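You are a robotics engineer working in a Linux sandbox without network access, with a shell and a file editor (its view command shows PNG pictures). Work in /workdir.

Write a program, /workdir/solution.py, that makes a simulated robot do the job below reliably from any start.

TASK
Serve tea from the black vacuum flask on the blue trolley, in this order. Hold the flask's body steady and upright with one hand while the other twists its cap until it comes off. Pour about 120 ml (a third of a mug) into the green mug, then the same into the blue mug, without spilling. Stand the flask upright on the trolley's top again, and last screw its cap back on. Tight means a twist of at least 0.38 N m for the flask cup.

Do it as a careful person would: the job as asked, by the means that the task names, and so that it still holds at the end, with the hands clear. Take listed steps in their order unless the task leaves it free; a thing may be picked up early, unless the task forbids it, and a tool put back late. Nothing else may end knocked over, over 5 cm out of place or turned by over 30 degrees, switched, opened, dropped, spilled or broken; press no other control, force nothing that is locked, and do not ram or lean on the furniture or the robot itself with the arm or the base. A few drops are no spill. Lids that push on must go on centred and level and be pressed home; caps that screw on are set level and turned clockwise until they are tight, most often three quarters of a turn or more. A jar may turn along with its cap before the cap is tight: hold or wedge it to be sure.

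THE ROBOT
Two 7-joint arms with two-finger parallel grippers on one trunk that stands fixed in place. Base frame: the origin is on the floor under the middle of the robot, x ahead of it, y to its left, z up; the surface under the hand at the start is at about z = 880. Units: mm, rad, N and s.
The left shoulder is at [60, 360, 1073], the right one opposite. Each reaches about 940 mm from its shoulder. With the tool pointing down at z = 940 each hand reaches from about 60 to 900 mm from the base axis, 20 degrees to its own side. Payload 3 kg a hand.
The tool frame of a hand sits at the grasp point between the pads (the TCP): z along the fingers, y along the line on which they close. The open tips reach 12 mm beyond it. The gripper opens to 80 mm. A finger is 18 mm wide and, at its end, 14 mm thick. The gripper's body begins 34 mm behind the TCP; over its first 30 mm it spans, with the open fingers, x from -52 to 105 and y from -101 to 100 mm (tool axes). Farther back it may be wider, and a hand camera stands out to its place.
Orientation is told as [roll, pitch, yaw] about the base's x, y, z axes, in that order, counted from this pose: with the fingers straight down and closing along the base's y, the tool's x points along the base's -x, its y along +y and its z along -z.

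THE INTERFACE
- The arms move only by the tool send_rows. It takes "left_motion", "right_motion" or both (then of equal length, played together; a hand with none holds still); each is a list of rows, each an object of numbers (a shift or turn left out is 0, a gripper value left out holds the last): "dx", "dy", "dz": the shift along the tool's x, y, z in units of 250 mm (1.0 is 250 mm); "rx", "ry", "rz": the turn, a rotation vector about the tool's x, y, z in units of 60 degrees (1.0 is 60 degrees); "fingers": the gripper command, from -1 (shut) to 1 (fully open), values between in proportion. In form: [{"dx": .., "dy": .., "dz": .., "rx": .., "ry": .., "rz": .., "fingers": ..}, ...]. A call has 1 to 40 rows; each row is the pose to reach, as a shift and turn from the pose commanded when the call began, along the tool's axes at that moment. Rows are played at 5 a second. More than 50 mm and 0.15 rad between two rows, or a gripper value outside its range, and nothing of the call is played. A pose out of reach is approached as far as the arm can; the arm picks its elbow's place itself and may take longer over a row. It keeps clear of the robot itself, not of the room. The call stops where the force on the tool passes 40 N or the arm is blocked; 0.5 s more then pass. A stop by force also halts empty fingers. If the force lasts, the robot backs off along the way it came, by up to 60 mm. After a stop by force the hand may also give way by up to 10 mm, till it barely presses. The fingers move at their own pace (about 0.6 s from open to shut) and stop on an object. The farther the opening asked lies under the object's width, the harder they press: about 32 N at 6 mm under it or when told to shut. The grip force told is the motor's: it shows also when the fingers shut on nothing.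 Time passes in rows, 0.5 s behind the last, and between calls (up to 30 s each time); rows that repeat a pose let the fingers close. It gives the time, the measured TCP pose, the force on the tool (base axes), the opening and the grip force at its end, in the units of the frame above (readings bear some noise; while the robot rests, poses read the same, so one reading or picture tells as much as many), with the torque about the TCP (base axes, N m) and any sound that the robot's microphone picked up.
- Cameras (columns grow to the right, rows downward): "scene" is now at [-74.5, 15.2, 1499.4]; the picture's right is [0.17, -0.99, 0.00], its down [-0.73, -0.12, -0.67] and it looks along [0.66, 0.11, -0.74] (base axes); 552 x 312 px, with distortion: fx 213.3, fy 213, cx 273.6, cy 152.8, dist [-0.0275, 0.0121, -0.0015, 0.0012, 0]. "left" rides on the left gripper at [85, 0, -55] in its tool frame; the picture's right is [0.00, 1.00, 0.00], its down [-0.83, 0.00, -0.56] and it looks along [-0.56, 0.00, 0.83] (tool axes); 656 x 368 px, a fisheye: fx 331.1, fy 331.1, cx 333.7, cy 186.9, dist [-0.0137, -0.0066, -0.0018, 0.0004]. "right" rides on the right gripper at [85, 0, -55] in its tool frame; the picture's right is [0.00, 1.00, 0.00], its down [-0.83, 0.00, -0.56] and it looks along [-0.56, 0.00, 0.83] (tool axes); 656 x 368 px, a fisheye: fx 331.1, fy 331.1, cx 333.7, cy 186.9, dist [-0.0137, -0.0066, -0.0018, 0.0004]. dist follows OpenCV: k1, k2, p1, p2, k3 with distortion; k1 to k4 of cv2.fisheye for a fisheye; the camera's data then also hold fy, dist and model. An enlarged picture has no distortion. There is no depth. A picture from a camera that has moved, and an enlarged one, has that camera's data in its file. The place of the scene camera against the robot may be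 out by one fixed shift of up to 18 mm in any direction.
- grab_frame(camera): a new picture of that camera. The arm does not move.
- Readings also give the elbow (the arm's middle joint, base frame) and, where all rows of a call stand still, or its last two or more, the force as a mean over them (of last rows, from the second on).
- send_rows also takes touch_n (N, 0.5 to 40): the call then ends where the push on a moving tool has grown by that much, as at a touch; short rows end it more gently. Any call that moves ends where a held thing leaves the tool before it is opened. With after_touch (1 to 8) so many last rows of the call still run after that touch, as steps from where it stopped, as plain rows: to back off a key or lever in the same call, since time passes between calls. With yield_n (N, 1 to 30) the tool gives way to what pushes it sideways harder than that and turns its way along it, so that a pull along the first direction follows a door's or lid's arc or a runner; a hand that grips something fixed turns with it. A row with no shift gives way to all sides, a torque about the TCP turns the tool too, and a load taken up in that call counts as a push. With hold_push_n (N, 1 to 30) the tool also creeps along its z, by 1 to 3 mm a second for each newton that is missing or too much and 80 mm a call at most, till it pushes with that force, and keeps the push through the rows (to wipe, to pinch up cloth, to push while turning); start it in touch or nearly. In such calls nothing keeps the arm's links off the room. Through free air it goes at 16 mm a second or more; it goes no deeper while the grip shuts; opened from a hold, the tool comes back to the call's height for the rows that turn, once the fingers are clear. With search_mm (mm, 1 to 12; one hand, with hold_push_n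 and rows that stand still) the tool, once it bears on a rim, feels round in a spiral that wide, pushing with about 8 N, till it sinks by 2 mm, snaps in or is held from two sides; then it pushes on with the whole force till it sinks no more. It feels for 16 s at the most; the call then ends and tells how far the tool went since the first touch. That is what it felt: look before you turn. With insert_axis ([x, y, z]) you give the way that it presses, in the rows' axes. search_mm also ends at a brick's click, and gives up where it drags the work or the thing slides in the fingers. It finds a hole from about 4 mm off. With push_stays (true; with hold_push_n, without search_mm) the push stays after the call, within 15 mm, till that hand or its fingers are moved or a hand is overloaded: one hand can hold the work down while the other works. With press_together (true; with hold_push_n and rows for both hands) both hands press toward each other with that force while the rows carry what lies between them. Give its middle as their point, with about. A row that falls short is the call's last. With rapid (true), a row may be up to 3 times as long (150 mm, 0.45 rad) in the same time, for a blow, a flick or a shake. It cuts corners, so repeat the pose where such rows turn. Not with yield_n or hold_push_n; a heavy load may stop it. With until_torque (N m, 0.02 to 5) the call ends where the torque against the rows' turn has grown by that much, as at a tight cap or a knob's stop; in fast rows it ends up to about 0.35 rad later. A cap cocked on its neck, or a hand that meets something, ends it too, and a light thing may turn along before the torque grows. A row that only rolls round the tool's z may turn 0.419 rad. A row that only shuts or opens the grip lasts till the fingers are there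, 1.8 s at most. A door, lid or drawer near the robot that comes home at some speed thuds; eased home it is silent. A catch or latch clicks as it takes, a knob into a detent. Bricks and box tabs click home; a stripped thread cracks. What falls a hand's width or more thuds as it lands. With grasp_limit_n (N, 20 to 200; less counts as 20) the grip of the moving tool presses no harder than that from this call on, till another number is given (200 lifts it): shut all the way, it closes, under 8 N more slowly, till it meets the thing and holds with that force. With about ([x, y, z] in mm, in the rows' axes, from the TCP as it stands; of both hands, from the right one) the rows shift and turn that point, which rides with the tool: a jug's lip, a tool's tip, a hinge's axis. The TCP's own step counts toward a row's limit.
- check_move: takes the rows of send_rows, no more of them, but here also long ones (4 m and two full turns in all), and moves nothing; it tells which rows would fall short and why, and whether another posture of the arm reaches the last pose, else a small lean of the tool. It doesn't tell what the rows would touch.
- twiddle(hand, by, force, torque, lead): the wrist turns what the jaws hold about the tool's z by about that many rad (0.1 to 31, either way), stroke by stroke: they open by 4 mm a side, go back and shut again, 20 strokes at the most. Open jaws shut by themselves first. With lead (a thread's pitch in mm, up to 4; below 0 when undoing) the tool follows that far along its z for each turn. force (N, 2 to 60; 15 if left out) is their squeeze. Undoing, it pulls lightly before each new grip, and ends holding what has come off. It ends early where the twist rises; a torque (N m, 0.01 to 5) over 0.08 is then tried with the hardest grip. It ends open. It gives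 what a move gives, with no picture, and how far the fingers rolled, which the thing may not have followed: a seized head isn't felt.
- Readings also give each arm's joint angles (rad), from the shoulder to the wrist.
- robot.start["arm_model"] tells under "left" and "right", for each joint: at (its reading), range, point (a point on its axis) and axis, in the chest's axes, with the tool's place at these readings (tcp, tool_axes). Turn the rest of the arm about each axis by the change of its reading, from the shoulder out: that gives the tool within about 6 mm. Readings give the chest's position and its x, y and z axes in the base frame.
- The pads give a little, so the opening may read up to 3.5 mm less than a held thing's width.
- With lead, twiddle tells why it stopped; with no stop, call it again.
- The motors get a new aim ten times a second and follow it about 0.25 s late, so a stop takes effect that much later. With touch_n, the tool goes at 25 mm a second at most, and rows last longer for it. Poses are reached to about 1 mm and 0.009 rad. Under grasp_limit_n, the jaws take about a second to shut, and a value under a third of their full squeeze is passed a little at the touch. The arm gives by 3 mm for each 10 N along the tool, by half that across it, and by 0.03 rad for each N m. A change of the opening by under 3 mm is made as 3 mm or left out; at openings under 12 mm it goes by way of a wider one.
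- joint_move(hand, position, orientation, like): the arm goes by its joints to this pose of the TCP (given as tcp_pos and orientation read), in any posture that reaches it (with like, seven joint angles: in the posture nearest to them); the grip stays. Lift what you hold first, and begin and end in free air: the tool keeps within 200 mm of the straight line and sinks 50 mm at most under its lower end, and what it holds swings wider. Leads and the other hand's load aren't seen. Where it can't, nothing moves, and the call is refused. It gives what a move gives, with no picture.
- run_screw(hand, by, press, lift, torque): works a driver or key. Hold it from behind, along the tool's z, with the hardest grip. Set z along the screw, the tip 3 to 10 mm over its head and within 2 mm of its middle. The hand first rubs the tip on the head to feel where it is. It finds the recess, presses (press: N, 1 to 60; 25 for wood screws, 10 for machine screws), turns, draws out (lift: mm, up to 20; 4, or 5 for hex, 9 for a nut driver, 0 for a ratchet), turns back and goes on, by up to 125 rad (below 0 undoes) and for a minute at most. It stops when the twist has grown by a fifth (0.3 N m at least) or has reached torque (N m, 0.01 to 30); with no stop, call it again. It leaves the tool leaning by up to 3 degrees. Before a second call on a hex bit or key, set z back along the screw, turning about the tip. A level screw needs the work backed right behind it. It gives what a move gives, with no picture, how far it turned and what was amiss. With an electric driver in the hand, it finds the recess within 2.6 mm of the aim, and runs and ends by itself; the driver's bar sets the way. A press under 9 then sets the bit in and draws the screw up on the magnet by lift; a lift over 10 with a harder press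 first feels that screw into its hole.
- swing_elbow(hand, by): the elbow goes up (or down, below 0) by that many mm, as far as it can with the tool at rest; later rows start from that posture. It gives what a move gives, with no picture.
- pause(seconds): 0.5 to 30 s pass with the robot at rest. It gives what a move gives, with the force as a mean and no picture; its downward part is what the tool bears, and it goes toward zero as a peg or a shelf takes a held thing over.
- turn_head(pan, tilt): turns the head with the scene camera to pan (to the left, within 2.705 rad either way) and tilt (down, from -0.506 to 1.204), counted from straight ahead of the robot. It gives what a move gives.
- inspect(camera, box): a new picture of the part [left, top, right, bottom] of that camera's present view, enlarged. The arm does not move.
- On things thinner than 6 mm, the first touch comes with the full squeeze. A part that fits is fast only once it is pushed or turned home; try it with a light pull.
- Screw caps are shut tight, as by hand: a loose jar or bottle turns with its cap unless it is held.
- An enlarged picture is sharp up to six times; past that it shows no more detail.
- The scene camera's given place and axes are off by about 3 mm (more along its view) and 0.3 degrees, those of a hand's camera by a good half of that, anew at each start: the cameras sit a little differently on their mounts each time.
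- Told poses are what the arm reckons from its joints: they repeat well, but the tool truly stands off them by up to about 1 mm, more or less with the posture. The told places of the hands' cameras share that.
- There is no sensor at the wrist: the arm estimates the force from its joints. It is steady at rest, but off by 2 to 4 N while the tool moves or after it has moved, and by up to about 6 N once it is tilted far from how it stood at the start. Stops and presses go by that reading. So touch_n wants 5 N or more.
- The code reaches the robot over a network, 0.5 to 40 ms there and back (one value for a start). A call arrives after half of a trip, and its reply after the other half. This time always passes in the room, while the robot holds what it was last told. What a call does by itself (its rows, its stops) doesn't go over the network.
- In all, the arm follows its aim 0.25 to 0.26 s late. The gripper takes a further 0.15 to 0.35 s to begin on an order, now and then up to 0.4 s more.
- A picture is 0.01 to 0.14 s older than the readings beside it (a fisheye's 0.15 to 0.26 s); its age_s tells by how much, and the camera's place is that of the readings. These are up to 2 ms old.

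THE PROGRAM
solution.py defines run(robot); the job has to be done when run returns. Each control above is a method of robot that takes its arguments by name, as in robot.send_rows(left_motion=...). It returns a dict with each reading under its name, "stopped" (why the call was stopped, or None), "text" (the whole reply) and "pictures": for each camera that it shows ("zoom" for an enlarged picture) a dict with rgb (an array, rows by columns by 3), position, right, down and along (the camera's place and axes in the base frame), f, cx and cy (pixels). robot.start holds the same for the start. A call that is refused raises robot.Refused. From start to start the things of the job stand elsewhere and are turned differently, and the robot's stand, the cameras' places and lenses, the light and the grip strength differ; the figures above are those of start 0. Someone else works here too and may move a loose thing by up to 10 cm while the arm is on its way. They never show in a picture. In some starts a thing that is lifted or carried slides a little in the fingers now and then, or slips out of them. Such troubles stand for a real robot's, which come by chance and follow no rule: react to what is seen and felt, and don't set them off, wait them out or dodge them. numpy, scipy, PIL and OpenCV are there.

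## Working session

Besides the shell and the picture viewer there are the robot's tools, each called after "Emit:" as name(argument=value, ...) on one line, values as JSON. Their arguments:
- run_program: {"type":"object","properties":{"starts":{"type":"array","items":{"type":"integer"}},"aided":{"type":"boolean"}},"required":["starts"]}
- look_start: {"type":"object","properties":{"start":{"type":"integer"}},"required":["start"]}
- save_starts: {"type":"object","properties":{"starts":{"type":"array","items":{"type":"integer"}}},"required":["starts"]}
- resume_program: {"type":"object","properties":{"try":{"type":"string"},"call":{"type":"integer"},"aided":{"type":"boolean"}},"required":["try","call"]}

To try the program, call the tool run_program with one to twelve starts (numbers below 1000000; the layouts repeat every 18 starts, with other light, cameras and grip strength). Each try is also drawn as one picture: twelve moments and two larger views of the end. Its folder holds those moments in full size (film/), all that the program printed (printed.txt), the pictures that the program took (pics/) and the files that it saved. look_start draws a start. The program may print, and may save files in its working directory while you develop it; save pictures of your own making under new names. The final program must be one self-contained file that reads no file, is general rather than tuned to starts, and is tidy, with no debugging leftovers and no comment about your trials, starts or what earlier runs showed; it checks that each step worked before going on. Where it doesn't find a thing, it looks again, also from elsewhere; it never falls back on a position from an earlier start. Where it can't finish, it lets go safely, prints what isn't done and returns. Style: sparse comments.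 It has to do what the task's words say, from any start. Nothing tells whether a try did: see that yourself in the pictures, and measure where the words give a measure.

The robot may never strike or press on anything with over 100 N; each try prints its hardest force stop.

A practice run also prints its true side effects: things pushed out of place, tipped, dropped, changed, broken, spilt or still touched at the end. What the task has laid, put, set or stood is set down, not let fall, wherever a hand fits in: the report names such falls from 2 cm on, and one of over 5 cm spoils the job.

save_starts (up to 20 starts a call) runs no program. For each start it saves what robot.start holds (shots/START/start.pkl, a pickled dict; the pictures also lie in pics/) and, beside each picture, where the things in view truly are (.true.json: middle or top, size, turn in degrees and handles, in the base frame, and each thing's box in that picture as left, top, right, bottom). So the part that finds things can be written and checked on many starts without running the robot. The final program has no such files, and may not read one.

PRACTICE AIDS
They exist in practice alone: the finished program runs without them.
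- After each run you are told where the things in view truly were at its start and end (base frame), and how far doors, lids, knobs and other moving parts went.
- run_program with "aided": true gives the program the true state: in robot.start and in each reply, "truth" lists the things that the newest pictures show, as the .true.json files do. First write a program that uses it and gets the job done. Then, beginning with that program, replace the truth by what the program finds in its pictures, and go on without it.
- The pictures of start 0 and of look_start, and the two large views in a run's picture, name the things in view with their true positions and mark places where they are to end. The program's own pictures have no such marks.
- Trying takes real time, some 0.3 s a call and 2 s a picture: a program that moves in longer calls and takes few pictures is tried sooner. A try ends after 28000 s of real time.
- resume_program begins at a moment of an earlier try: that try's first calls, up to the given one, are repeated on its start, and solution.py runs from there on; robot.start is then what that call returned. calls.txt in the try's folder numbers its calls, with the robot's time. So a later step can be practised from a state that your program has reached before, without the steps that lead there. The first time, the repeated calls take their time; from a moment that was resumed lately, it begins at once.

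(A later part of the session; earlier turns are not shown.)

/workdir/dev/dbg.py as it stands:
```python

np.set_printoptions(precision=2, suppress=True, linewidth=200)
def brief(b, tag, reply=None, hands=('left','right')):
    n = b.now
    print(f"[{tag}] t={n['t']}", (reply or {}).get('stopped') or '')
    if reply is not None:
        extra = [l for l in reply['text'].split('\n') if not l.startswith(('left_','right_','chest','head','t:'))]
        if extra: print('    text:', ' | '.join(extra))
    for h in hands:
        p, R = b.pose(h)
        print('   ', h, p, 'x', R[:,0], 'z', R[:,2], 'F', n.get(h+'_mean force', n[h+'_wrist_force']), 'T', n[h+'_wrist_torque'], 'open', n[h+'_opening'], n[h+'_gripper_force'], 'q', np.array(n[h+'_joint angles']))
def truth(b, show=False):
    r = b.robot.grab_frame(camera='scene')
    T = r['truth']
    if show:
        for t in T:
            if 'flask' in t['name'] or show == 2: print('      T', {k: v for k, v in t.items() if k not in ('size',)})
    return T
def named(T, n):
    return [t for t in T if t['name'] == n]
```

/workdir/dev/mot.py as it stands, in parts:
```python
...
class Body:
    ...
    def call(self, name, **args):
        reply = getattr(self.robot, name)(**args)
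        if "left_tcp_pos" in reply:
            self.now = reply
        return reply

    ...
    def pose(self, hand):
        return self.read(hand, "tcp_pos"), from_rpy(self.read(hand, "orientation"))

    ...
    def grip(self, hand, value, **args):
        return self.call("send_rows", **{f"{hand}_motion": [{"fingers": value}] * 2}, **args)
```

Emit:
resume_program(try="008_start0", call=155, aided=true)

```text
start 0: the program ran to its end; ended at 177 s after 50 calls; force stops 0; side effects: hoist flask is still touched; hoist flask/cap is still touched; picture: runs/009_start0/film.png
truly, at the start (base frame, mm): vacuum flask middle [475.0, -66.0, 1002.0], turned -3.0 degrees; enamel mug middle [492.0, 143.0, 923.0], turned -106.0 degrees; enamel mug middle [735.0, 83.0, 923.0], turned 1.0 degrees; hoist trolley top top [650.0, -20.0, 883.0], turned 90.0 degrees; flask cup middle [475.0, -66.0, 1102.0], turned -3.0 degrees
truly, at the end (base frame, mm): vacuum flask middle [475.0, -66.0, 1002.0], turned -3.0 degrees; enamel mug middle [492.0, 143.0, 923.0], turned -106.0 degrees; enamel mug middle [735.0, 83.0, 923.0], turned 1.0 degrees; hoist trolley top top [650.0, -20.0, 883.0], turned 90.0 degrees; flask cup middle [475.0, -66.0, 1102.0], turned 95.0 degrees
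 right [ 475.   -71.4 1008.5] x [-0.  0. -1.] z [0.01 1.   0.  ] F [-0.1, 1.0, 3.2] T [0.01, -0.1, 0.15] open 72.5 32.5 q [ 0.07  0.12  0.15  2.51  1.76  1.45 -2.63]
<turned> t=173.7 vacuum flask in right: [ 6.5 -1.   5.4] tilt 0 yaw -4.0 at [476.0, -66.0, 1002.0] ; flask cup in left: [-0.29 -0.25 10.4 ] tilt 0 yaw -165.0 at [476.0, -66.0, 1103.0] open 72.2 72.5
[turn 1 1] t=174.9 
    text: left joints allow a turn about the tool's z of: [4.363, -1.396]
    left [ 475.9  -65.8 1113.3] x [-0.99  0.17 -0.  ] z [ 0. -0. -1.] F [-0.4, -0.4, 3.5] T [0.07, -0.01, -0.03] open 72.2 32.1 q [ 0.39  0.13  0.43  1.81 -0.06  1.21  0.67]
    right [ 475.1  -71.5 1008.5] x [-0.  0. -1.] z [0.01 1.   0.  ] F [0.2, 0.9, 3.2] T [-0.09, -0.1, 0.09] open 72.5 32.0 q [ 0.07  0.12  0.15  2.51  1.76  1.45 -2.63]
<turned> t=174.9 vacuum flask in right: [ 6.5  -0.89  5.5 ] tilt 0 yaw -4.0 at [476.0, -66.0, 1002.0] ; flask cup in left: [-0.11 -0.16 11.3 ] tilt 0 yaw 159.0 at [476.0, -66.0, 1102.0] open 72.2 72.5
[turn 1 2] t=176.1 
    text: left joints allow a turn about the tool's z of: [3.665, -1.92]
    left [ 475.5  -65.7 1112.9] x [-0.7   0.72 -0.  ] z [ 0. -0. -1.] F [1.5, -1.1, 2.5] T [0.13, 0.14, -0.13] open 72.2 32.1 q [ 0.35  0.13  0.47  1.82 -0.06  1.21  0.04]
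    right [ 474.9  -71.4 1008.5] x [-0.  0. -1.] z [0.01 1.   0.  ] F [-0.6, 1.4, 3.6] T [-0.05, -0.1, 0.07] open 72.5 32.1 q [ 0.07  0.12  0.15  2.51  1.76  1.45 -2.63]
<turned> t=176.1 vacuum flask in right: [ 6.5  -1.08  5.4 ] tilt 0 yaw -4.0 at [476.0, -66.0, 1002.0] ; flask cup in left: [-0.53  0.15 10.9 ] tilt 0 yaw 123.0 at [476.0, -66.0, 1102.0] open 72.2 72.5
[turn 1 3] t=177.4 stopped in row 3 (left hand): the torque grew by the amount asked; the commanded pose is now the measured one
    text: left joints allow a turn about the tool's z of: [3.142, -2.443] | stopped in row 3 (left hand): the torque grew by the amount asked; the commanded pose is now the measured one
    left [ 475.2  -65.9 1112.5] x [-0.28  0.96 -0.  ] z [-0. -0. -1.] F [-1.2, 0.4, 2.1] T [-0.08, 0.11, -0.52] open 72.2 31.6 q [ 0.33  0.13  0.49  1.81 -0.06  1.21 -0.45]
    right [ 474.5  -71.4 1008.6] x [-0.01 -0.   -1.  ] z [ 0.  1. -0.] F [-1.6, 1.2, 2.4] T [-0.09, 0.05, 0.51] open 72.5 32.2 q [ 0.07  0.12  0.15  2.51  1.75  1.45 -2.62]
<turned> t=177.4 vacuum flask in right: [ 6.59 -0.53  5.41] tilt 0 yaw -3.0 at [475.0, -66.0, 1002.0] ; flask cup in left: [-0.01 -0.17 10.5 ] tilt 0 yaw 95.0 at [475.0, -66.0, 1102.0] open 72.2 72.5
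```

```bash
cd /workdir; grep -v "text:" runs/009_start0/printed.txt | cut -c1-250
```

```text
True
   measured [0.   0.65 3.25] [ 0.33 -7.44] 0.7707748082968428
[upright] t=138.5 
    right [ 475.6  -70.7 1020.7] x [-0.   -0.13 -0.99] z [ 0.    0.99 -0.13] F [-2.0, 1.6, -1.0] T [-0.2, -0.33, 0.11] open 72.5 32.3 q [ 0.09  0.02  0.16  2.51  1.71  1.32 -2.53]
<upright> t=138.5 vacuum flask in right: [ 6.04 -0.39  5.52] tilt 0 yaw -4.0 at [476.0, -66.0, 1014.0] ; flask cup in left: [-0.12 -0.3  11.18] tilt 12 yaw -65.0 at [654.0, 100.0, 1337.0] open 70.6 72.5
   measured [ 0.   -0.08  3.88] [-0.45 -6.59] 0.7249231618678126
[down] t=140.5 stopped in row 6 (right hand): the force on the tool changed by as much as was asked; the commanded pose now lies on the row's line, as far along as the tool got
    right [ 475.5  -70.6 1008.5] x [-0.01 -0.13 -0.99] z [-0.    0.99 -0.13] F [0.0, 3.1, -1.2] T [-0.23, -0.23, 0.38] open 72.5 31.9 q [ 0.09  0.06  0.16  2.5   1.7   1.32 -2.56]
<down> t=140.5 vacuum flask in right: [ 5.85 -0.55  5.39] tilt 0 yaw -4.0 at [476.0, -66.0, 1002.0] ; flask cup in left: [-0.2 -0.3 11.3] tilt 12 yaw -65.0 at [654.0, 100.0, 1337.0] open 70.6 72.5
   measured [ 0. -0.  3.] [-0.22 -7.27] 0.7807111045507787
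[open] t=142.0 
    right [ 475.5  -70.5 1008.6] x [-0.01 -0.13 -0.99] z [-0.    0.99 -0.13] F [-0.29, 3.24, 2.31] T [-0.19, -0.21, 0.31] open 80.1 0.0 q [ 0.09  0.06  0.16  2.5   1.7   1.32 -2.55]
<open> t=142.0 vacuum flask in right: [ 5.96 -0.57  5.31] tilt 0 yaw -4.0 at [476.0, -66.0, 1002.0] ; flask cup in left: [-0.19 -0.1  11.3 ] tilt 12 yaw -65.0 at [654.0, 100.0, 1337.0] open 70.6 80.1
   measured [0.   0.41 2.12] [ 0.22 -7.95] 0.768402057650125
<level> t=143.7 vacuum flask in right: [ 6.7  -1.48  5.51] tilt 0 yaw -4.0 at [476.0, -66.0, 1002.0] ; flask cup in left: [-0.27 -0.2  11.42] tilt 12 yaw -65.0 at [654.0, 100.0, 1337.0] open 70.6 80.1
   measured [ 0.   -0.62  4.49] [-0.28  0.23] 0.8086768631423122
[regrip] t=145.4 
    right [ 475.2  -71.5 1008.5] x [-0. -0. -1.] z [ 0.  1. -0.] F [-0.73, 3.26, 2.65] T [0.07, -0.04, 0.01] open 72.5 32.4 q [ 0.07  0.12  0.15  2.51  1.76  1.45 -2.63]
<regrip> t=145.4 vacuum flask in right: [ 6.5 -0.8  5.5] tilt 0 yaw -4.0 at [476.0, -66.0, 1002.0] ; flask cup in left: [-0.17 -0.1  11.4 ] tilt 12 yaw -65.0 at [654.0, 100.0, 1337.0] open 70.6 72.5
   measured [0.   0.31 4.12] [-0.14  0.06] 0.7933895385681601
[wound] t=155.2 
    left [ 475.4  -65.3 1207.6] x [-0.47 -0.88 -0.  ] z [-0.  0. -1.] F [-0.6, -0.7, 0.0] T [0.06, -0.19, -0.09] open 70.6 32.1 q [ 0.42  0.12  0.41  1.58 -0.05  1.46  1.91]
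<wound> t=155.2 vacuum flask in right: [ 6.5 -0.8  5.6] tilt 0 yaw -4.0 at [476.0, -66.0, 1002.0] ; flask cup in left: [-0.52 -0.43 11.6 ] tilt 0 yaw 87.0 at [476.0, -65.0, 1196.0] open 70.6 72.5
[over] t=156.5 
    left [ 475.4  -65.6 1177.2] x [-0.47 -0.88 -0.  ] z [-0.  0. -1.] F [-0.4, -0.8, 2.1] T [0.08, -0.09, 0.06] open 70.6 32.0 q [ 0.42  0.11  0.41  1.66 -0.04  1.38  1.91]
<over> t=156.5 vacuum flask in right: [ 6.5 -0.8  5.5] tilt 0 yaw -4.0 at [476.0, -66.0, 1002.0] ; flask cup in left: [-0.32  0.59 11.2 ] tilt 0 yaw 87.0 at [475.0, -65.0, 1166.0] open 70.6 72.5
[in] t=159.9 stopped in row 14 (left hand): the force on the tool changed by as much as was asked; the commanded pose now lies on the row's line, as far along as the tool got
    left [ 475.2  -66.1 1117.1] x [-0.47 -0.88  0.  ] z [ 0. -0. -1.] F [0.1, -1.2, 2.4] T [0.08, 0.02, -0.03] open 70.6 32.0 q [ 0.42  0.12  0.4   1.81 -0.05  1.22  1.92]
    right [ 475.   -71.4 1008.5] x [-0.  0. -1.] z [0. 1. 0.] F [-1.2, 2.6, 2.1] T [0.3, -0.28, -0.02] open 72.5 32.0 q [ 0.07  0.12  0.15  2.51  1.76  1.45 -2.63]
<in> t=159.9 vacuum flask in right: [ 6.5 -1.   5.4] tilt 0 yaw -4.0 at [476.0, -66.0, 1002.0] ; flask cup in left: [-0.48 -0.64 11.1 ] tilt 0 yaw 87.0 at [476.0, -66.0, 1106.0] open 70.6 72.5
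[turn 0 0] t=161.1 
    left [ 475.   -66.  1116.7] x [-0.9  -0.43  0.  ] z [ 0. -0. -1.] F [0.9, 0.8, 3.4] T [-0.06, 0.08, 0.09] open 70.6 32.5 q [ 0.39  0.12  0.43  1.81 -0.05  1.22  1.28]
    right [ 474.9  -71.4 1008.6] x [-0.  0. -1.] z [0.01 1.   0.  ] F [-0.7, 2.2, 1.3] T [0.14, -0.51, 0.04] open 72.5 32.1 q [ 0.07  0.12  0.15  2.51  1.76  1.45 -2.63]
<turned> t=161.1 vacuum flask in right: [ 6.6  -1.07  5.41] tilt 0 yaw -4.0 at [476.0, -66.0, 1002.0] ; flask cup in left: [ 0.    0.02 11.7 ] tilt 0 yaw 51.0 at [475.0, -66.0, 1105.0] open 70.6 72.5
[turn 0 1] t=162.4 
    left [ 475.3  -65.9 1116.4] x [-0.99  0.17  0.  ] z [ 0.  0. -1.] F [0.6, -0.9, 4.3] T [0.08, 0.08, 0.0] open 70.6 32.4 q [ 0.36  0.13  0.46  1.81 -0.06  1.22  0.67]
    right [ 474.9  -71.3 1008.6] x [-0.  0. -1.] z [0.01 1.   0.  ] F [-0.9, 3.6, 2.9] T [0.07, -0.33, 0.1] open 72.5 32.3 q [ 0.07  0.12  0.15  2.51  1.76  1.45 -2.63]
<turned> t=162.4 vacuum flask in right: [ 6.6  -1.08  5.31] tilt 0 yaw -4.0 at [476.0, -66.0, 1002.0] ; flask cup in left: [-0.71  0.02 11.4 ] tilt 0 yaw 15.0 at [476.0, -66.0, 1105.0] open 70.6 72.5
[turn 0 2] t=163.6 
    left [ 475.6  -65.5 1116. ] x [-0.7   0.72 -0.  ] z [ 0. -0. -1.] F [-0.7, -1.5, 5.3] T [0.31, 0.04, -0.02] open 70.6 32.9 q [ 0.33  0.13  0.49  1.81 -0.06  1.22  0.04]
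    right [ 475.   -71.2 1008.6] x [-0. -0. -1.] z [ 0.01  1.   -0.  ] F [0.7, 4.8, 2.6] T [0.12, -0.36, 0.13] open 72.5 32.2 q [ 0.07  0.11  0.15  2.51  1.76  1.45 -2.63]
<turned> t=163.6 vacuum flask in right: [ 6.59 -0.99  5.21] tilt 0 yaw -4.0 at [476.0, -66.0, 1002.0] ; flask cup in left: [-0.61 -0.06 12.  ] tilt 0 yaw -21.0 at [476.0, -66.0, 1104.0] open 70.6 72.5
[turn 0 3] t=164.8 
    left [ 475.5  -65.3 1115.4] x [-0.14  0.99  0.  ] z [ 0.  0. -1.] F [-0.3, -1.1, 4.1] T [0.03, -0.12, -0.09] open 70.6 32.4 q [ 0.3   0.13  0.52  1.81 -0.07  1.22 -0.58]
    right [ 475.   -71.3 1008.6] x [-0.  0. -1.] z [0.01 1.   0.  ] F [0.7, 4.7, 2.7] T [0.1, -0.3, 0.14] open 72.5 32.2 q [ 0.07  0.12  0.15  2.51  1.76  1.45 -2.63]
<turned> t=164.8 vacuum flask in right: [ 6.6  -0.99  5.31] tilt 0 yaw -4.0 at [476.0, -66.0, 1002.0] ; flask cup in left: [-0.76  0.37 11.4 ] tilt 0 yaw -57.0 at [476.0, -66.0, 1104.0] open 70.6 72.5
[turn 0 4] t=166.0 
    left [ 475.6  -65.5 1115. ] x [0.47 0.88 0.  ] z [ 0.  0. -1.] F [0.8, 0.3, 5.4] T [0.02, 0.07, -0.02] open 70.6 32.3 q [ 0.27  0.13  0.56  1.81 -0.08  1.22 -1.21]
    right [ 475.   -71.4 1008.5] x [-0.  0. -1.] z [0.01 1.   0.  ] F [0.3, 4.2, 2.8] T [0.09, -0.31, 0.08] open 72.5 32.3 q [ 0.07  0.12  0.15  2.51  1.76  1.45 -2.63]
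<turned> t=166.0 vacuum flask in right: [ 6.5  -0.99  5.4 ] tilt 0 yaw -4.0 at [476.0, -66.0, 1002.0] ; flask cup in left: [-0.28  0.57 11.  ] tilt 0 yaw -93.0 at [476.0, -66.0, 1104.0] open 70.6 72.5
[turn 0 5] t=167.2 
    left [ 475.7  -65.7 1114.4] x [0.9  0.44 0.  ] z [ 0. -0. -1.] F [0.7, -0.7, 1.7] T [0.13, 0.05, -0.14] open 70.6 32.0 q [ 0.24  0.13  0.59  1.81 -0.08  1.22 -1.83]
    right [ 474.9  -71.4 1008.5] x [-0.  0. -1.] z [0. 1. 0.] F [0.4, 4.2, 2.4] T [0.05, -0.31, 0.15] open 72.5 32.4 q [ 0.07  0.12  0.15  2.51  1.76  1.45 -2.63]
<turned> t=167.2 vacuum flask in right: [ 6.5  -1.09  5.4 ] tilt 0 yaw -4.0 at [476.0, -66.0, 1002.0] ; flask cup in left: [ 0.12  0.39 11.4 ] tilt 0 yaw -129.0 at [476.0, -66.0, 1103.0] open 70.6 72.5
[turn 1 0] t=173.7 
    left [ 475.6  -65.9 1113.4] x [-0.9  -0.44 -0.  ] z [ 0. -0. -1.] F [-0.6, -0.1, 5.1] T [0.09, -0.02, -0.09] open 72.2 32.5 q [ 0.41  0.12  0.4   1.81 -0.05  1.21  1.29]
    right [ 475.   -71.4 1008.5] x [-0.  0. -1.] z [0.01 1.   0.  ] F [-0.1, 1.0, 3.2] T [0.01, -0.1, 0.15] open 72.5 32.5 q [ 0.07  0.12  0.15  2.51  1.76  1.45 -2.63]
<turned> t=173.7 vacuum flask in right: [ 6.5 -1.   5.4] tilt 0 yaw -4.0 at [476.0, -66.0, 1002.0] ; flask cup in left: [-0.29 -0.25 10.4 ] tilt 0 yaw -165.0 at [476.0, -66.0, 1103.0] open 72.2 72.5
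[turn 1 1] t=174.9 
    left [ 475.9  -65.8 1113.3] x [-0.99  0.17 -0.  ] z [ 0. -0. -1.] F [-0.4, -0.4, 3.5] T [0.07, -0.01, -0.03] open 72.2 32.1 q [ 0.39  0.13  0.43  1.81 -0.06  1.21  0.67]
    right [ 475.1  -71.5 1008.5] x [-0.  0. -1.] z [0.01 1.   0.  ] F [0.2, 0.9, 3.2] T [-0.09, -0.1, 0.09] open 72.5 32.0 q [ 0.07  0.12  0.15  2.51  1.76  1.45 -2.63]
<turned> t=174.9 vacuum flask in right: [ 6.5  -0.89  5.5 ] tilt 0 yaw -4.0 at [476.0, -66.0, 1002.0] ; flask cup in left: [-0.11 -0.16 11.3 ] tilt 0 yaw 159.0 at [476.0, -66.0, 1102.0] open 72.2 72.5
[turn 1 2] t=176.1 
    left [ 475.5  -65.7 1112.9] x [-0.7   0.72 -0.  ] z [ 0. -0. -1.] F [1.5, -1.1, 2.5] T [0.13, 0.14, -0.13] open 72.2 32.1 q [ 0.35  0.13  0.47  1.82 -0.06  1.21  0.04]
    right [ 474.9  -71.4 1008.5] x [-0.  0. -1.] z [0.01 1.   0.  ] F [-0.6, 1.4, 3.6] T [-0.05, -0.1, 0.07] open 72.5 32.1 q [ 0.07  0.12  0.15  2.51  1.76  1.45 -2.63]
<turned> t=176.1 vacuum flask in right: [ 6.5  -1.08  5.4 ] tilt 0 yaw -4.0 at [476.0, -66.0, 1002.0] ; flask cup in left: [-0.53  0.15 10.9 ] tilt 0 yaw 123.0 at [476.0, -66.0, 1102.0] open 72.2 72.5
[turn 1 3] t=177.4 stopped in row 3 (left hand): the torque grew by the amount asked; the commanded pose is now the measured one
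    left [ 475.2  -65.9 1112.5] x [-0.28  0.96 -0.  ] z [-0. -0. -1.] F [-1.2, 0.4, 2.1] T [-0.08, 0.11, -0.52] open 72.2 31.6 q [ 0.33  0.13  0.49  1.81 -0.06  1.21 -0.45]
    right [ 474.5  -71.4 1008.6] x [-0.01 -0.   -1.  ] z [ 0.  1. -0.] F [-1.6, 1.2, 2.4] T [-0.09, 0.05, 0.51] open 72.5 32.2 q [ 0.07  0.12  0.15  2.51  1.75  1.45 -2.62]
<turned> t=177.4 vacuum flask in right: [ 6.59 -0.53  5.41] tilt 0 yaw -3.0 at [475.0, -66.0, 1002.0] ; flask cup in left: [-0.01 -0.17 10.5 ] tilt 0 yaw 95.0 at [475.0, -66.0, 1102.0] open 72.2 72.5
```

View /workdir/runs/009_start0/film.png

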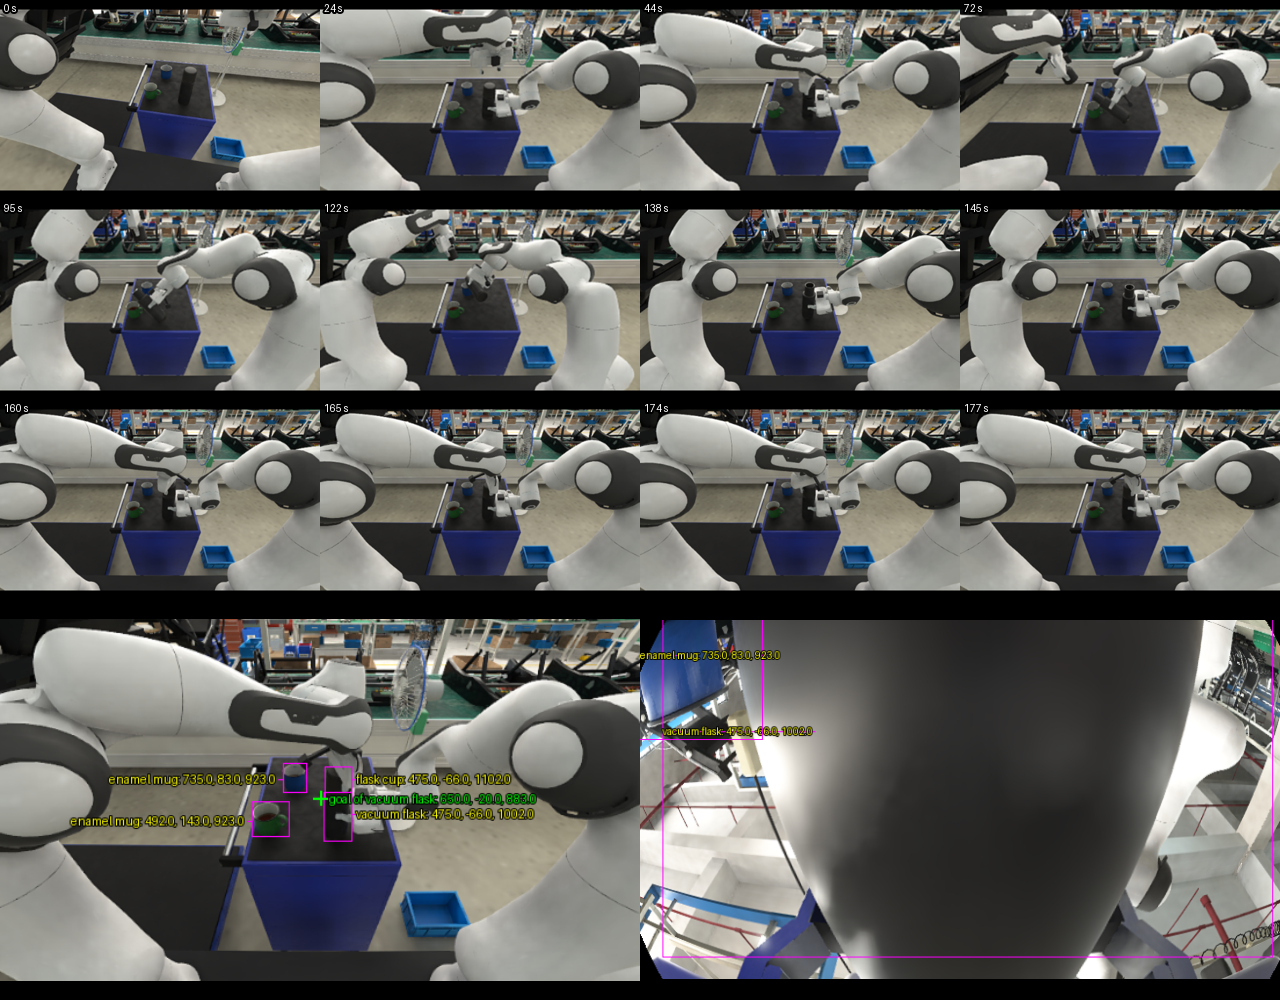

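```bash
cd /workdir/dev; tail -3 ../runs/009_start0/calls.txt; cat > e8.py <<'E'

def run(robot):
    b = Body(robot)
    def show(tag, r):
        T = truth(b); t = named(T, 'flask cup')[0]; f = named(T, 'vacuum flask')[0]
        R = b.pose('left')[1]
        print(tag, r['stopped'] or '', 'hand yaw %.1f' % np.degrees(np.arctan2(R[1,0], R[0,0])), 'cap', t['yaw'], t['centre'], 'flask', f['yaw'], 'TL', r['left_wrist_torque'], 'TR', r['right_wrist_torque'], r.get('sound'), [l for l in r['text'].split('\n') if 'sound' in l or 'heard' in l])
    def turn(a, n, tag):
        for k in range(n):
            show(tag, b.call('send_rows', left_motion=[{'rz': a}, {'rz': a}]))
    show('start', b.call('pause', seconds=0.5))
    turn(0.015, 2, 'tighten')
    show('open', b.grip('left', 1)); show('shut', b.grip('left', -1))
    turn(-0.012, 12, 'undo')
    turn(0.03, 16, 'tighten')
    show('open', b.grip('left', 1)); show('shut', b.grip('left', -1))
    turn(-0.02, 16, 'undo')
E
cat kin.py mot.py plan.py see.py see2.py dbg.py e8.py > ../solution.py
```

```text
203 176.1 s grab_frame
204 177.4 s send_rows
205 177.4 s grab_frame
```

Emit:
resume_program(try="009_start0", call=205, aided=true)

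```text
start 0: the program ran to its end; ended at 229 s after 102 calls; force stops 0; side effects: hoist flask is still touched; hoist flask/cap is still touched; picture: runs/010_start0/film.png
truly, at the start (base frame, mm): vacuum flask middle [475.0, -66.0, 1002.0], turned -3.0 degrees; enamel mug middle [492.0, 143.0, 923.0], turned -106.0 degrees; enamel mug middle [735.0, 83.0, 923.0], turned 1.0 degrees; hoist trolley top top [650.0, -20.0, 883.0], turned 90.0 degrees; flask cup middle [475.0, -66.0, 1102.0], turned -3.0 degrees
truly, at the end (base frame, mm): vacuum flask middle [475.0, -64.0, 1002.0], turned -12.0 degrees; enamel mug middle [492.0, 143.0, 923.0], turned -106.0 degrees; enamel mug middle [735.0, 83.0, 923.0], turned 1.0 degrees; hoist trolley top top [650.0, -20.0, 883.0], turned 90.0 degrees; flask cup middle [475.0, -64.0, 1102.0], turned 95.0 degrees
89.8 cap 79.0 [476.0, -66.0, 1102.0] flask -11.0 TL [0.0, -0.15, 0.43] TR [-0.42, -0.17, -0.23] None []
tighten  hand yaw 88.1 cap 77.0 [475.0, -65.0, 1102.0] flask -12.0 TL [0.03, 0.14, 0.34] TR [-0.35, -0.28, -0.4] None []
tighten  hand yaw 86.6 cap 76.0 [475.0, -66.0, 1102.0] flask -14.0 TL [-0.03, 0.12, 0.46] TR [-0.21, -0.16, -0.39] None []
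open  hand yaw 85.5 cap 77.0 [476.0, -64.0, 1102.0] flask -13.0 TL [0.0, -0.06, -0.12] TR [-0.14, -0.17, 0.1] None []
shut  hand yaw 85.5 cap 77.0 [476.0, -64.0, 1102.0] flask -13.0 TL [-0.02, -0.07, -0.13] TR [-0.12, -0.15, 0.09] None []
undo  hand yaw 86.0 cap 77.0 [476.0, -64.0, 1102.0] flask -12.0 TL [0.15, -0.02, -0.46] TR [-0.35, -0.21, 0.52] None []
undo  hand yaw 86.5 cap 78.0 [476.0, -64.0, 1102.0] flask -12.0 TL [0.1, -0.06, -0.79] TR [-0.33, -0.28, 0.9] None []
undo  hand yaw 87.5 cap 79.0 [476.0, -64.0, 1102.0] flask -12.0 TL [0.1, 0.02, -0.86] TR [-0.26, -0.31, 0.97] None []
undo  hand yaw 89.0 cap 80.0 [475.0, -64.0, 1102.0] flask -12.0 TL [0.19, -0.23, -0.78] TR [-0.4, -0.21, 0.95] None []
undo  hand yaw 90.1 cap 81.0 [475.0, -64.0, 1102.0] flask -12.0 TL [0.08, -0.04, -0.87] TR [-0.25, -0.27, 0.94] None []
undo  hand yaw 91.2 cap 82.0 [475.0, -64.0, 1102.0] flask -12.0 TL [0.12, 0.04, -0.74] TR [-0.24, -0.26, 0.98] None []
undo  hand yaw 92.6 cap 84.0 [475.0, -64.0, 1102.0] flask -12.0 TL [0.0, 0.08, -0.79] TR [-0.24, -0.24, 0.95] None []
undo  hand yaw 94.0 cap 85.0 [475.0, -64.0, 1102.0] flask -12.0 TL [0.24, 0.05, -0.83] TR [-0.36, -0.29, 0.97] None []
undo  hand yaw 94.9 cap 86.0 [475.0, -64.0, 1102.0] flask -12.0 TL [0.16, 0.11, -0.81] TR [-0.45, -0.32, 0.97] None []
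undo  hand yaw 96.4 cap 88.0 [475.0, -64.0, 1102.0] flask -12.0 TL [0.09, 0.05, -0.71] TR [-0.33, -0.27, 0.96] None []
undo  hand yaw 97.5 cap 89.0 [475.0, -64.0, 1102.0] flask -12.0 TL [-0.11, -0.01, -0.56] TR [-0.25, -0.29, 0.87] None []
undo  hand yaw 98.6 cap 90.0 [475.0, -64.0, 1102.0] flask -12.0 TL [-0.1, -0.19, -0.65] TR [-0.35, -0.21, 0.88] None []
undo  hand yaw 100.1 cap 91.0 [475.0, -64.0, 1102.0] flask -12.0 TL [0.0, -0.19, -0.52] TR [-0.49, -0.37, 0.82] None []
undo  hand yaw 101.4 cap 93.0 [475.0, -64.0, 1102.0] flask -12.0 TL [-0.02, -0.17, -0.44] TR [-0.5, -0.36, 0.8] None []
undo  hand yaw 102.7 cap 94.0 [475.0, -64.0, 1102.0] flask -12.0 TL [-0.07, -0.09, -0.43] TR [-0.48, -0.32, 0.64] None []
undo  hand yaw 103.8 cap 95.0 [475.0, -64.0, 1102.0] flask -12.0 TL [-0.16, -0.13, -0.42] TR [-0.5, -0.33, 0.64] None []
```

```bash
cd /workdir; cat runs/010_start0/printed.txt | cut -c1-250
```

```text
start  hand yaw 106.2 cap 95.0 [475.0, -66.0, 1102.0] flask -3.0 TL [-0.1, 0.11, -0.53] TR [-0.04, 0.07, 0.54] None []
tighten  hand yaw 106.0 cap 95.0 [475.0, -66.0, 1102.0] flask -4.0 TL [-0.07, 0.03, -0.52] TR [-0.06, -0.02, 0.55] None []
tighten  hand yaw 105.5 cap 95.0 [475.0, -66.0, 1102.0] flask -4.0 TL [0.0, -0.01, -0.19] TR [-0.12, 0.04, 0.23] None []
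open  hand yaw 105.5 cap 95.0 [476.0, -66.0, 1102.0] flask -4.0 TL [-0.03, -0.04, -0.08] TR [-0.08, -0.03, 0.15] None []
shut  hand yaw 105.5 cap 95.0 [475.0, -66.0, 1102.0] flask -4.0 TL [-0.09, -0.06, -0.09] TR [0.02, -0.01, 0.16] None []
undo  hand yaw 105.8 cap 95.0 [475.0, -66.0, 1102.0] flask -4.0 TL [0.05, -0.05, -0.24] TR [-0.14, -0.06, 0.35] None []
undo  hand yaw 106.2 cap 95.0 [475.0, -66.0, 1102.0] flask -4.0 TL [-0.03, -0.08, -0.38] TR [-0.05, -0.2, 0.5] None []
undo  hand yaw 106.7 cap 96.0 [475.0, -66.0, 1102.0] flask -3.0 TL [0.01, -0.18, -0.57] TR [-0.05, -0.05, 0.68] None []
undo  hand yaw 107.2 cap 96.0 [475.0, -66.0, 1102.0] flask -3.0 TL [-0.06, 0.08, -0.6] TR [-0.2, -0.17, 0.68] None []
undo  hand yaw 108.2 cap 97.0 [475.0, -66.0, 1102.0] flask -3.0 TL [0.08, -0.04, -0.64] TR [-0.24, -0.18, 0.69] None []
undo  hand yaw 108.8 cap 98.0 [475.0, -66.0, 1102.0] flask -3.0 TL [0.03, -0.07, -0.54] TR [-0.08, -0.08, 0.65] None []
undo  hand yaw 109.4 cap 98.0 [476.0, -66.0, 1102.0] flask -3.0 TL [0.01, -0.02, -0.56] TR [-0.04, -0.12, 0.57] None []
undo  hand yaw 110.5 cap 99.0 [475.0, -66.0, 1102.0] flask -3.0 TL [0.11, -0.1, -0.55] TR [-0.07, -0.11, 0.6] None []
undo  hand yaw 111.3 cap 100.0 [475.0, -66.0, 1102.0] flask -3.0 TL [-0.15, -0.03, -0.52] TR [0.12, -0.07, 0.55] None []
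undo  hand yaw 112.0 cap 101.0 [475.0, -66.0, 1102.0] flask -3.0 TL [-0.22, 0.05, -0.49] TR [0.13, -0.09, 0.55] None []
undo  hand yaw 112.9 cap 102.0 [475.0, -66.0, 1102.0] flask -3.0 TL [-0.09, 0.04, -0.47] TR [-0.16, -0.18, 0.44] None []
undo  hand yaw 113.4 cap 102.0 [475.0, -66.0, 1102.0] flask -3.0 TL [-0.04, -0.04, -0.45] TR [-0.15, -0.19, 0.42] None []
tighten  hand yaw 112.5 cap 101.0 [476.0, -66.0, 1102.0] flask -4.0 TL [-0.09, 0.02, -0.02] TR [-0.16, -0.24, -0.03] None []
tighten  hand yaw 111.4 cap 100.0 [476.0, -66.0, 1102.0] flask -5.0 TL [-0.23, 0.04, 0.37] TR [0.0, -0.22, -0.22] None []
tighten  hand yaw 109.4 cap 98.0 [476.0, -66.0, 1102.0] flask -5.0 TL [-0.02, -0.14, 0.31] TR [0.04, -0.16, -0.2] None []
tighten  hand yaw 107.9 cap 97.0 [476.0, -66.0, 1102.0] flask -5.0 TL [-0.05, -0.12, 0.49] TR [-0.16, -0.22, -0.32] None []
tighten  hand yaw 106.2 cap 95.0 [476.0, -66.0, 1102.0] flask -5.0 TL [-0.09, -0.09, 0.49] TR [-0.1, -0.23, -0.3] None []
tighten  hand yaw 104.3 cap 93.0 [476.0, -66.0, 1102.0] flask -5.0 TL [0.06, 0.26, 0.51] TR [-0.04, -0.21, -0.41] None []
tighten  hand yaw 102.8 cap 92.0 [476.0, -66.0, 1102.0] flask -5.0 TL [-0.03, 0.11, 0.57] TR [-0.08, -0.2, -0.43] None []
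tighten  hand yaw 100.9 cap 90.0 [476.0, -66.0, 1102.0] flask -5.0 TL [-0.06, 0.1, 0.58] TR [-0.06, -0.18, -0.38] None []
tighten  hand yaw 99.0 cap 88.0 [476.0, -66.0, 1102.0] flask -5.0 TL [0.06, 0.0, 0.62] TR [-0.09, -0.26, -0.49] None []
tighten  hand yaw 97.5 cap 87.0 [476.0, -66.0, 1102.0] flask -5.0 TL [0.07, 0.04, 0.6] TR [-0.07, -0.27, -0.54] None []
tighten  hand yaw 95.5 cap 84.0 [476.0, -66.0, 1102.0] flask -5.0 TL [-0.03, -0.06, 0.66] TR [-0.16, -0.27, -0.57] None []
tighten  hand yaw 93.5 cap 83.0 [475.0, -66.0, 1102.0] flask -7.0 TL [0.0, -0.11, 0.47] TR [-0.35, -0.24, -0.33] None []
tighten  hand yaw 92.0 cap 81.0 [475.0, -66.0, 1102.0] flask -8.0 TL [0.13, 0.01, 0.5] TR [-0.37, -0.21, -0.5] None []
tighten  hand yaw 89.8 cap 79.0 [476.0, -66.0, 1102.0] flask -11.0 TL [0.0, -0.15, 0.43] TR [-0.42, -0.17, -0.23] None []
tighten  hand yaw 88.1 cap 77.0 [475.0, -65.0, 1102.0] flask -12.0 TL [0.03, 0.14, 0.34] TR [-0.35, -0.28, -0.4] None []
tighten  hand yaw 86.6 cap 76.0 [475.0, -66.0, 1102.0] flask -14.0 TL [-0.03, 0.12, 0.46] TR [-0.21, -0.16, -0.39] None []
open  hand yaw 85.5 cap 77.0 [476.0, -64.0, 1102.0] flask -13.0 TL [0.0, -0.06, -0.12] TR [-0.14, -0.17, 0.1] None []
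shut  hand yaw 85.5 cap 77.0 [476.0, -64.0, 1102.0] flask -13.0 TL [-0.02, -0.07, -0.13] TR [-0.12, -0.15, 0.09] None []
undo  hand yaw 86.0 cap 77.0 [476.0, -64.0, 1102.0] flask -12.0 TL [0.15, -0.02, -0.46] TR [-0.35, -0.21, 0.52] None []
undo  hand yaw 86.5 cap 78.0 [476.0, -64.0, 1102.0] flask -12.0 TL [0.1, -0.06, -0.79] TR [-0.33, -0.28, 0.9] None []
undo  hand yaw 87.5 cap 79.0 [476.0, -64.0, 1102.0] flask -12.0 TL [0.1, 0.02, -0.86] TR [-0.26, -0.31, 0.97] None []
undo  hand yaw 89.0 cap 80.0 [475.0, -64.0, 1102.0] flask -12.0 TL [0.19, -0.23, -0.78] TR [-0.4, -0.21, 0.95] None []
undo  hand yaw 90.1 cap 81.0 [475.0, -64.0, 1102.0] flask -12.0 TL [0.08, -0.04, -0.87] TR [-0.25, -0.27, 0.94] None []
undo  hand yaw 91.2 cap 82.0 [475.0, -64.0, 1102.0] flask -12.0 TL [0.12, 0.04, -0.74] TR [-0.24, -0.26, 0.98] None []
undo  hand yaw 92.6 cap 84.0 [475.0, -64.0, 1102.0] flask -12.0 TL [0.0, 0.08, -0.79] TR [-0.24, -0.24, 0.95] None []
undo  hand yaw 94.0 cap 85.0 [475.0, -64.0, 1102.0] flask -12.0 TL [0.24, 0.05, -0.83] TR [-0.36, -0.29, 0.97] None []
undo  hand yaw 94.9 cap 86.0 [475.0, -64.0, 1102.0] flask -12.0 TL [0.16, 0.11, -0.81] TR [-0.45, -0.32, 0.97] None []
undo  hand yaw 96.4 cap 88.0 [475.0, -64.0, 1102.0] flask -12.0 TL [0.09, 0.05, -0.71] TR [-0.33, -0.27, 0.96] None []
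undo  hand yaw 97.5 cap 89.0 [475.0, -64.0, 1102.0] flask -12.0 TL [-0.11, -0.01, -0.56] TR [-0.25, -0.29, 0.87] None []
undo  hand yaw 98.6 cap 90.0 [475.0, -64.0, 1102.0] flask -12.0 TL [-0.1, -0.19, -0.65] TR [-0.35, -0.21, 0.88] None []
undo  hand yaw 100.1 cap 91.0 [475.0, -64.0, 1102.0] flask -12.0 TL [0.0, -0.19, -0.52] TR [-0.49, -0.37, 0.82] None []
undo  hand yaw 101.4 cap 93.0 [475.0, -64.0, 1102.0] flask -12.0 TL [-0.02, -0.17, -0.44] TR [-0.5, -0.36, 0.8] None []
undo  hand yaw 102.7 cap 94.0 [475.0, -64.0, 1102.0] flask -12.0 TL [-0.07, -0.09, -0.43] TR [-0.48, -0.32, 0.64] None []
undo  hand yaw 103.8 cap 95.0 [475.0, -64.0, 1102.0] flask -12.0 TL [-0.16, -0.13, -0.42] TR [-0.5, -0.33, 0.64] None []
```

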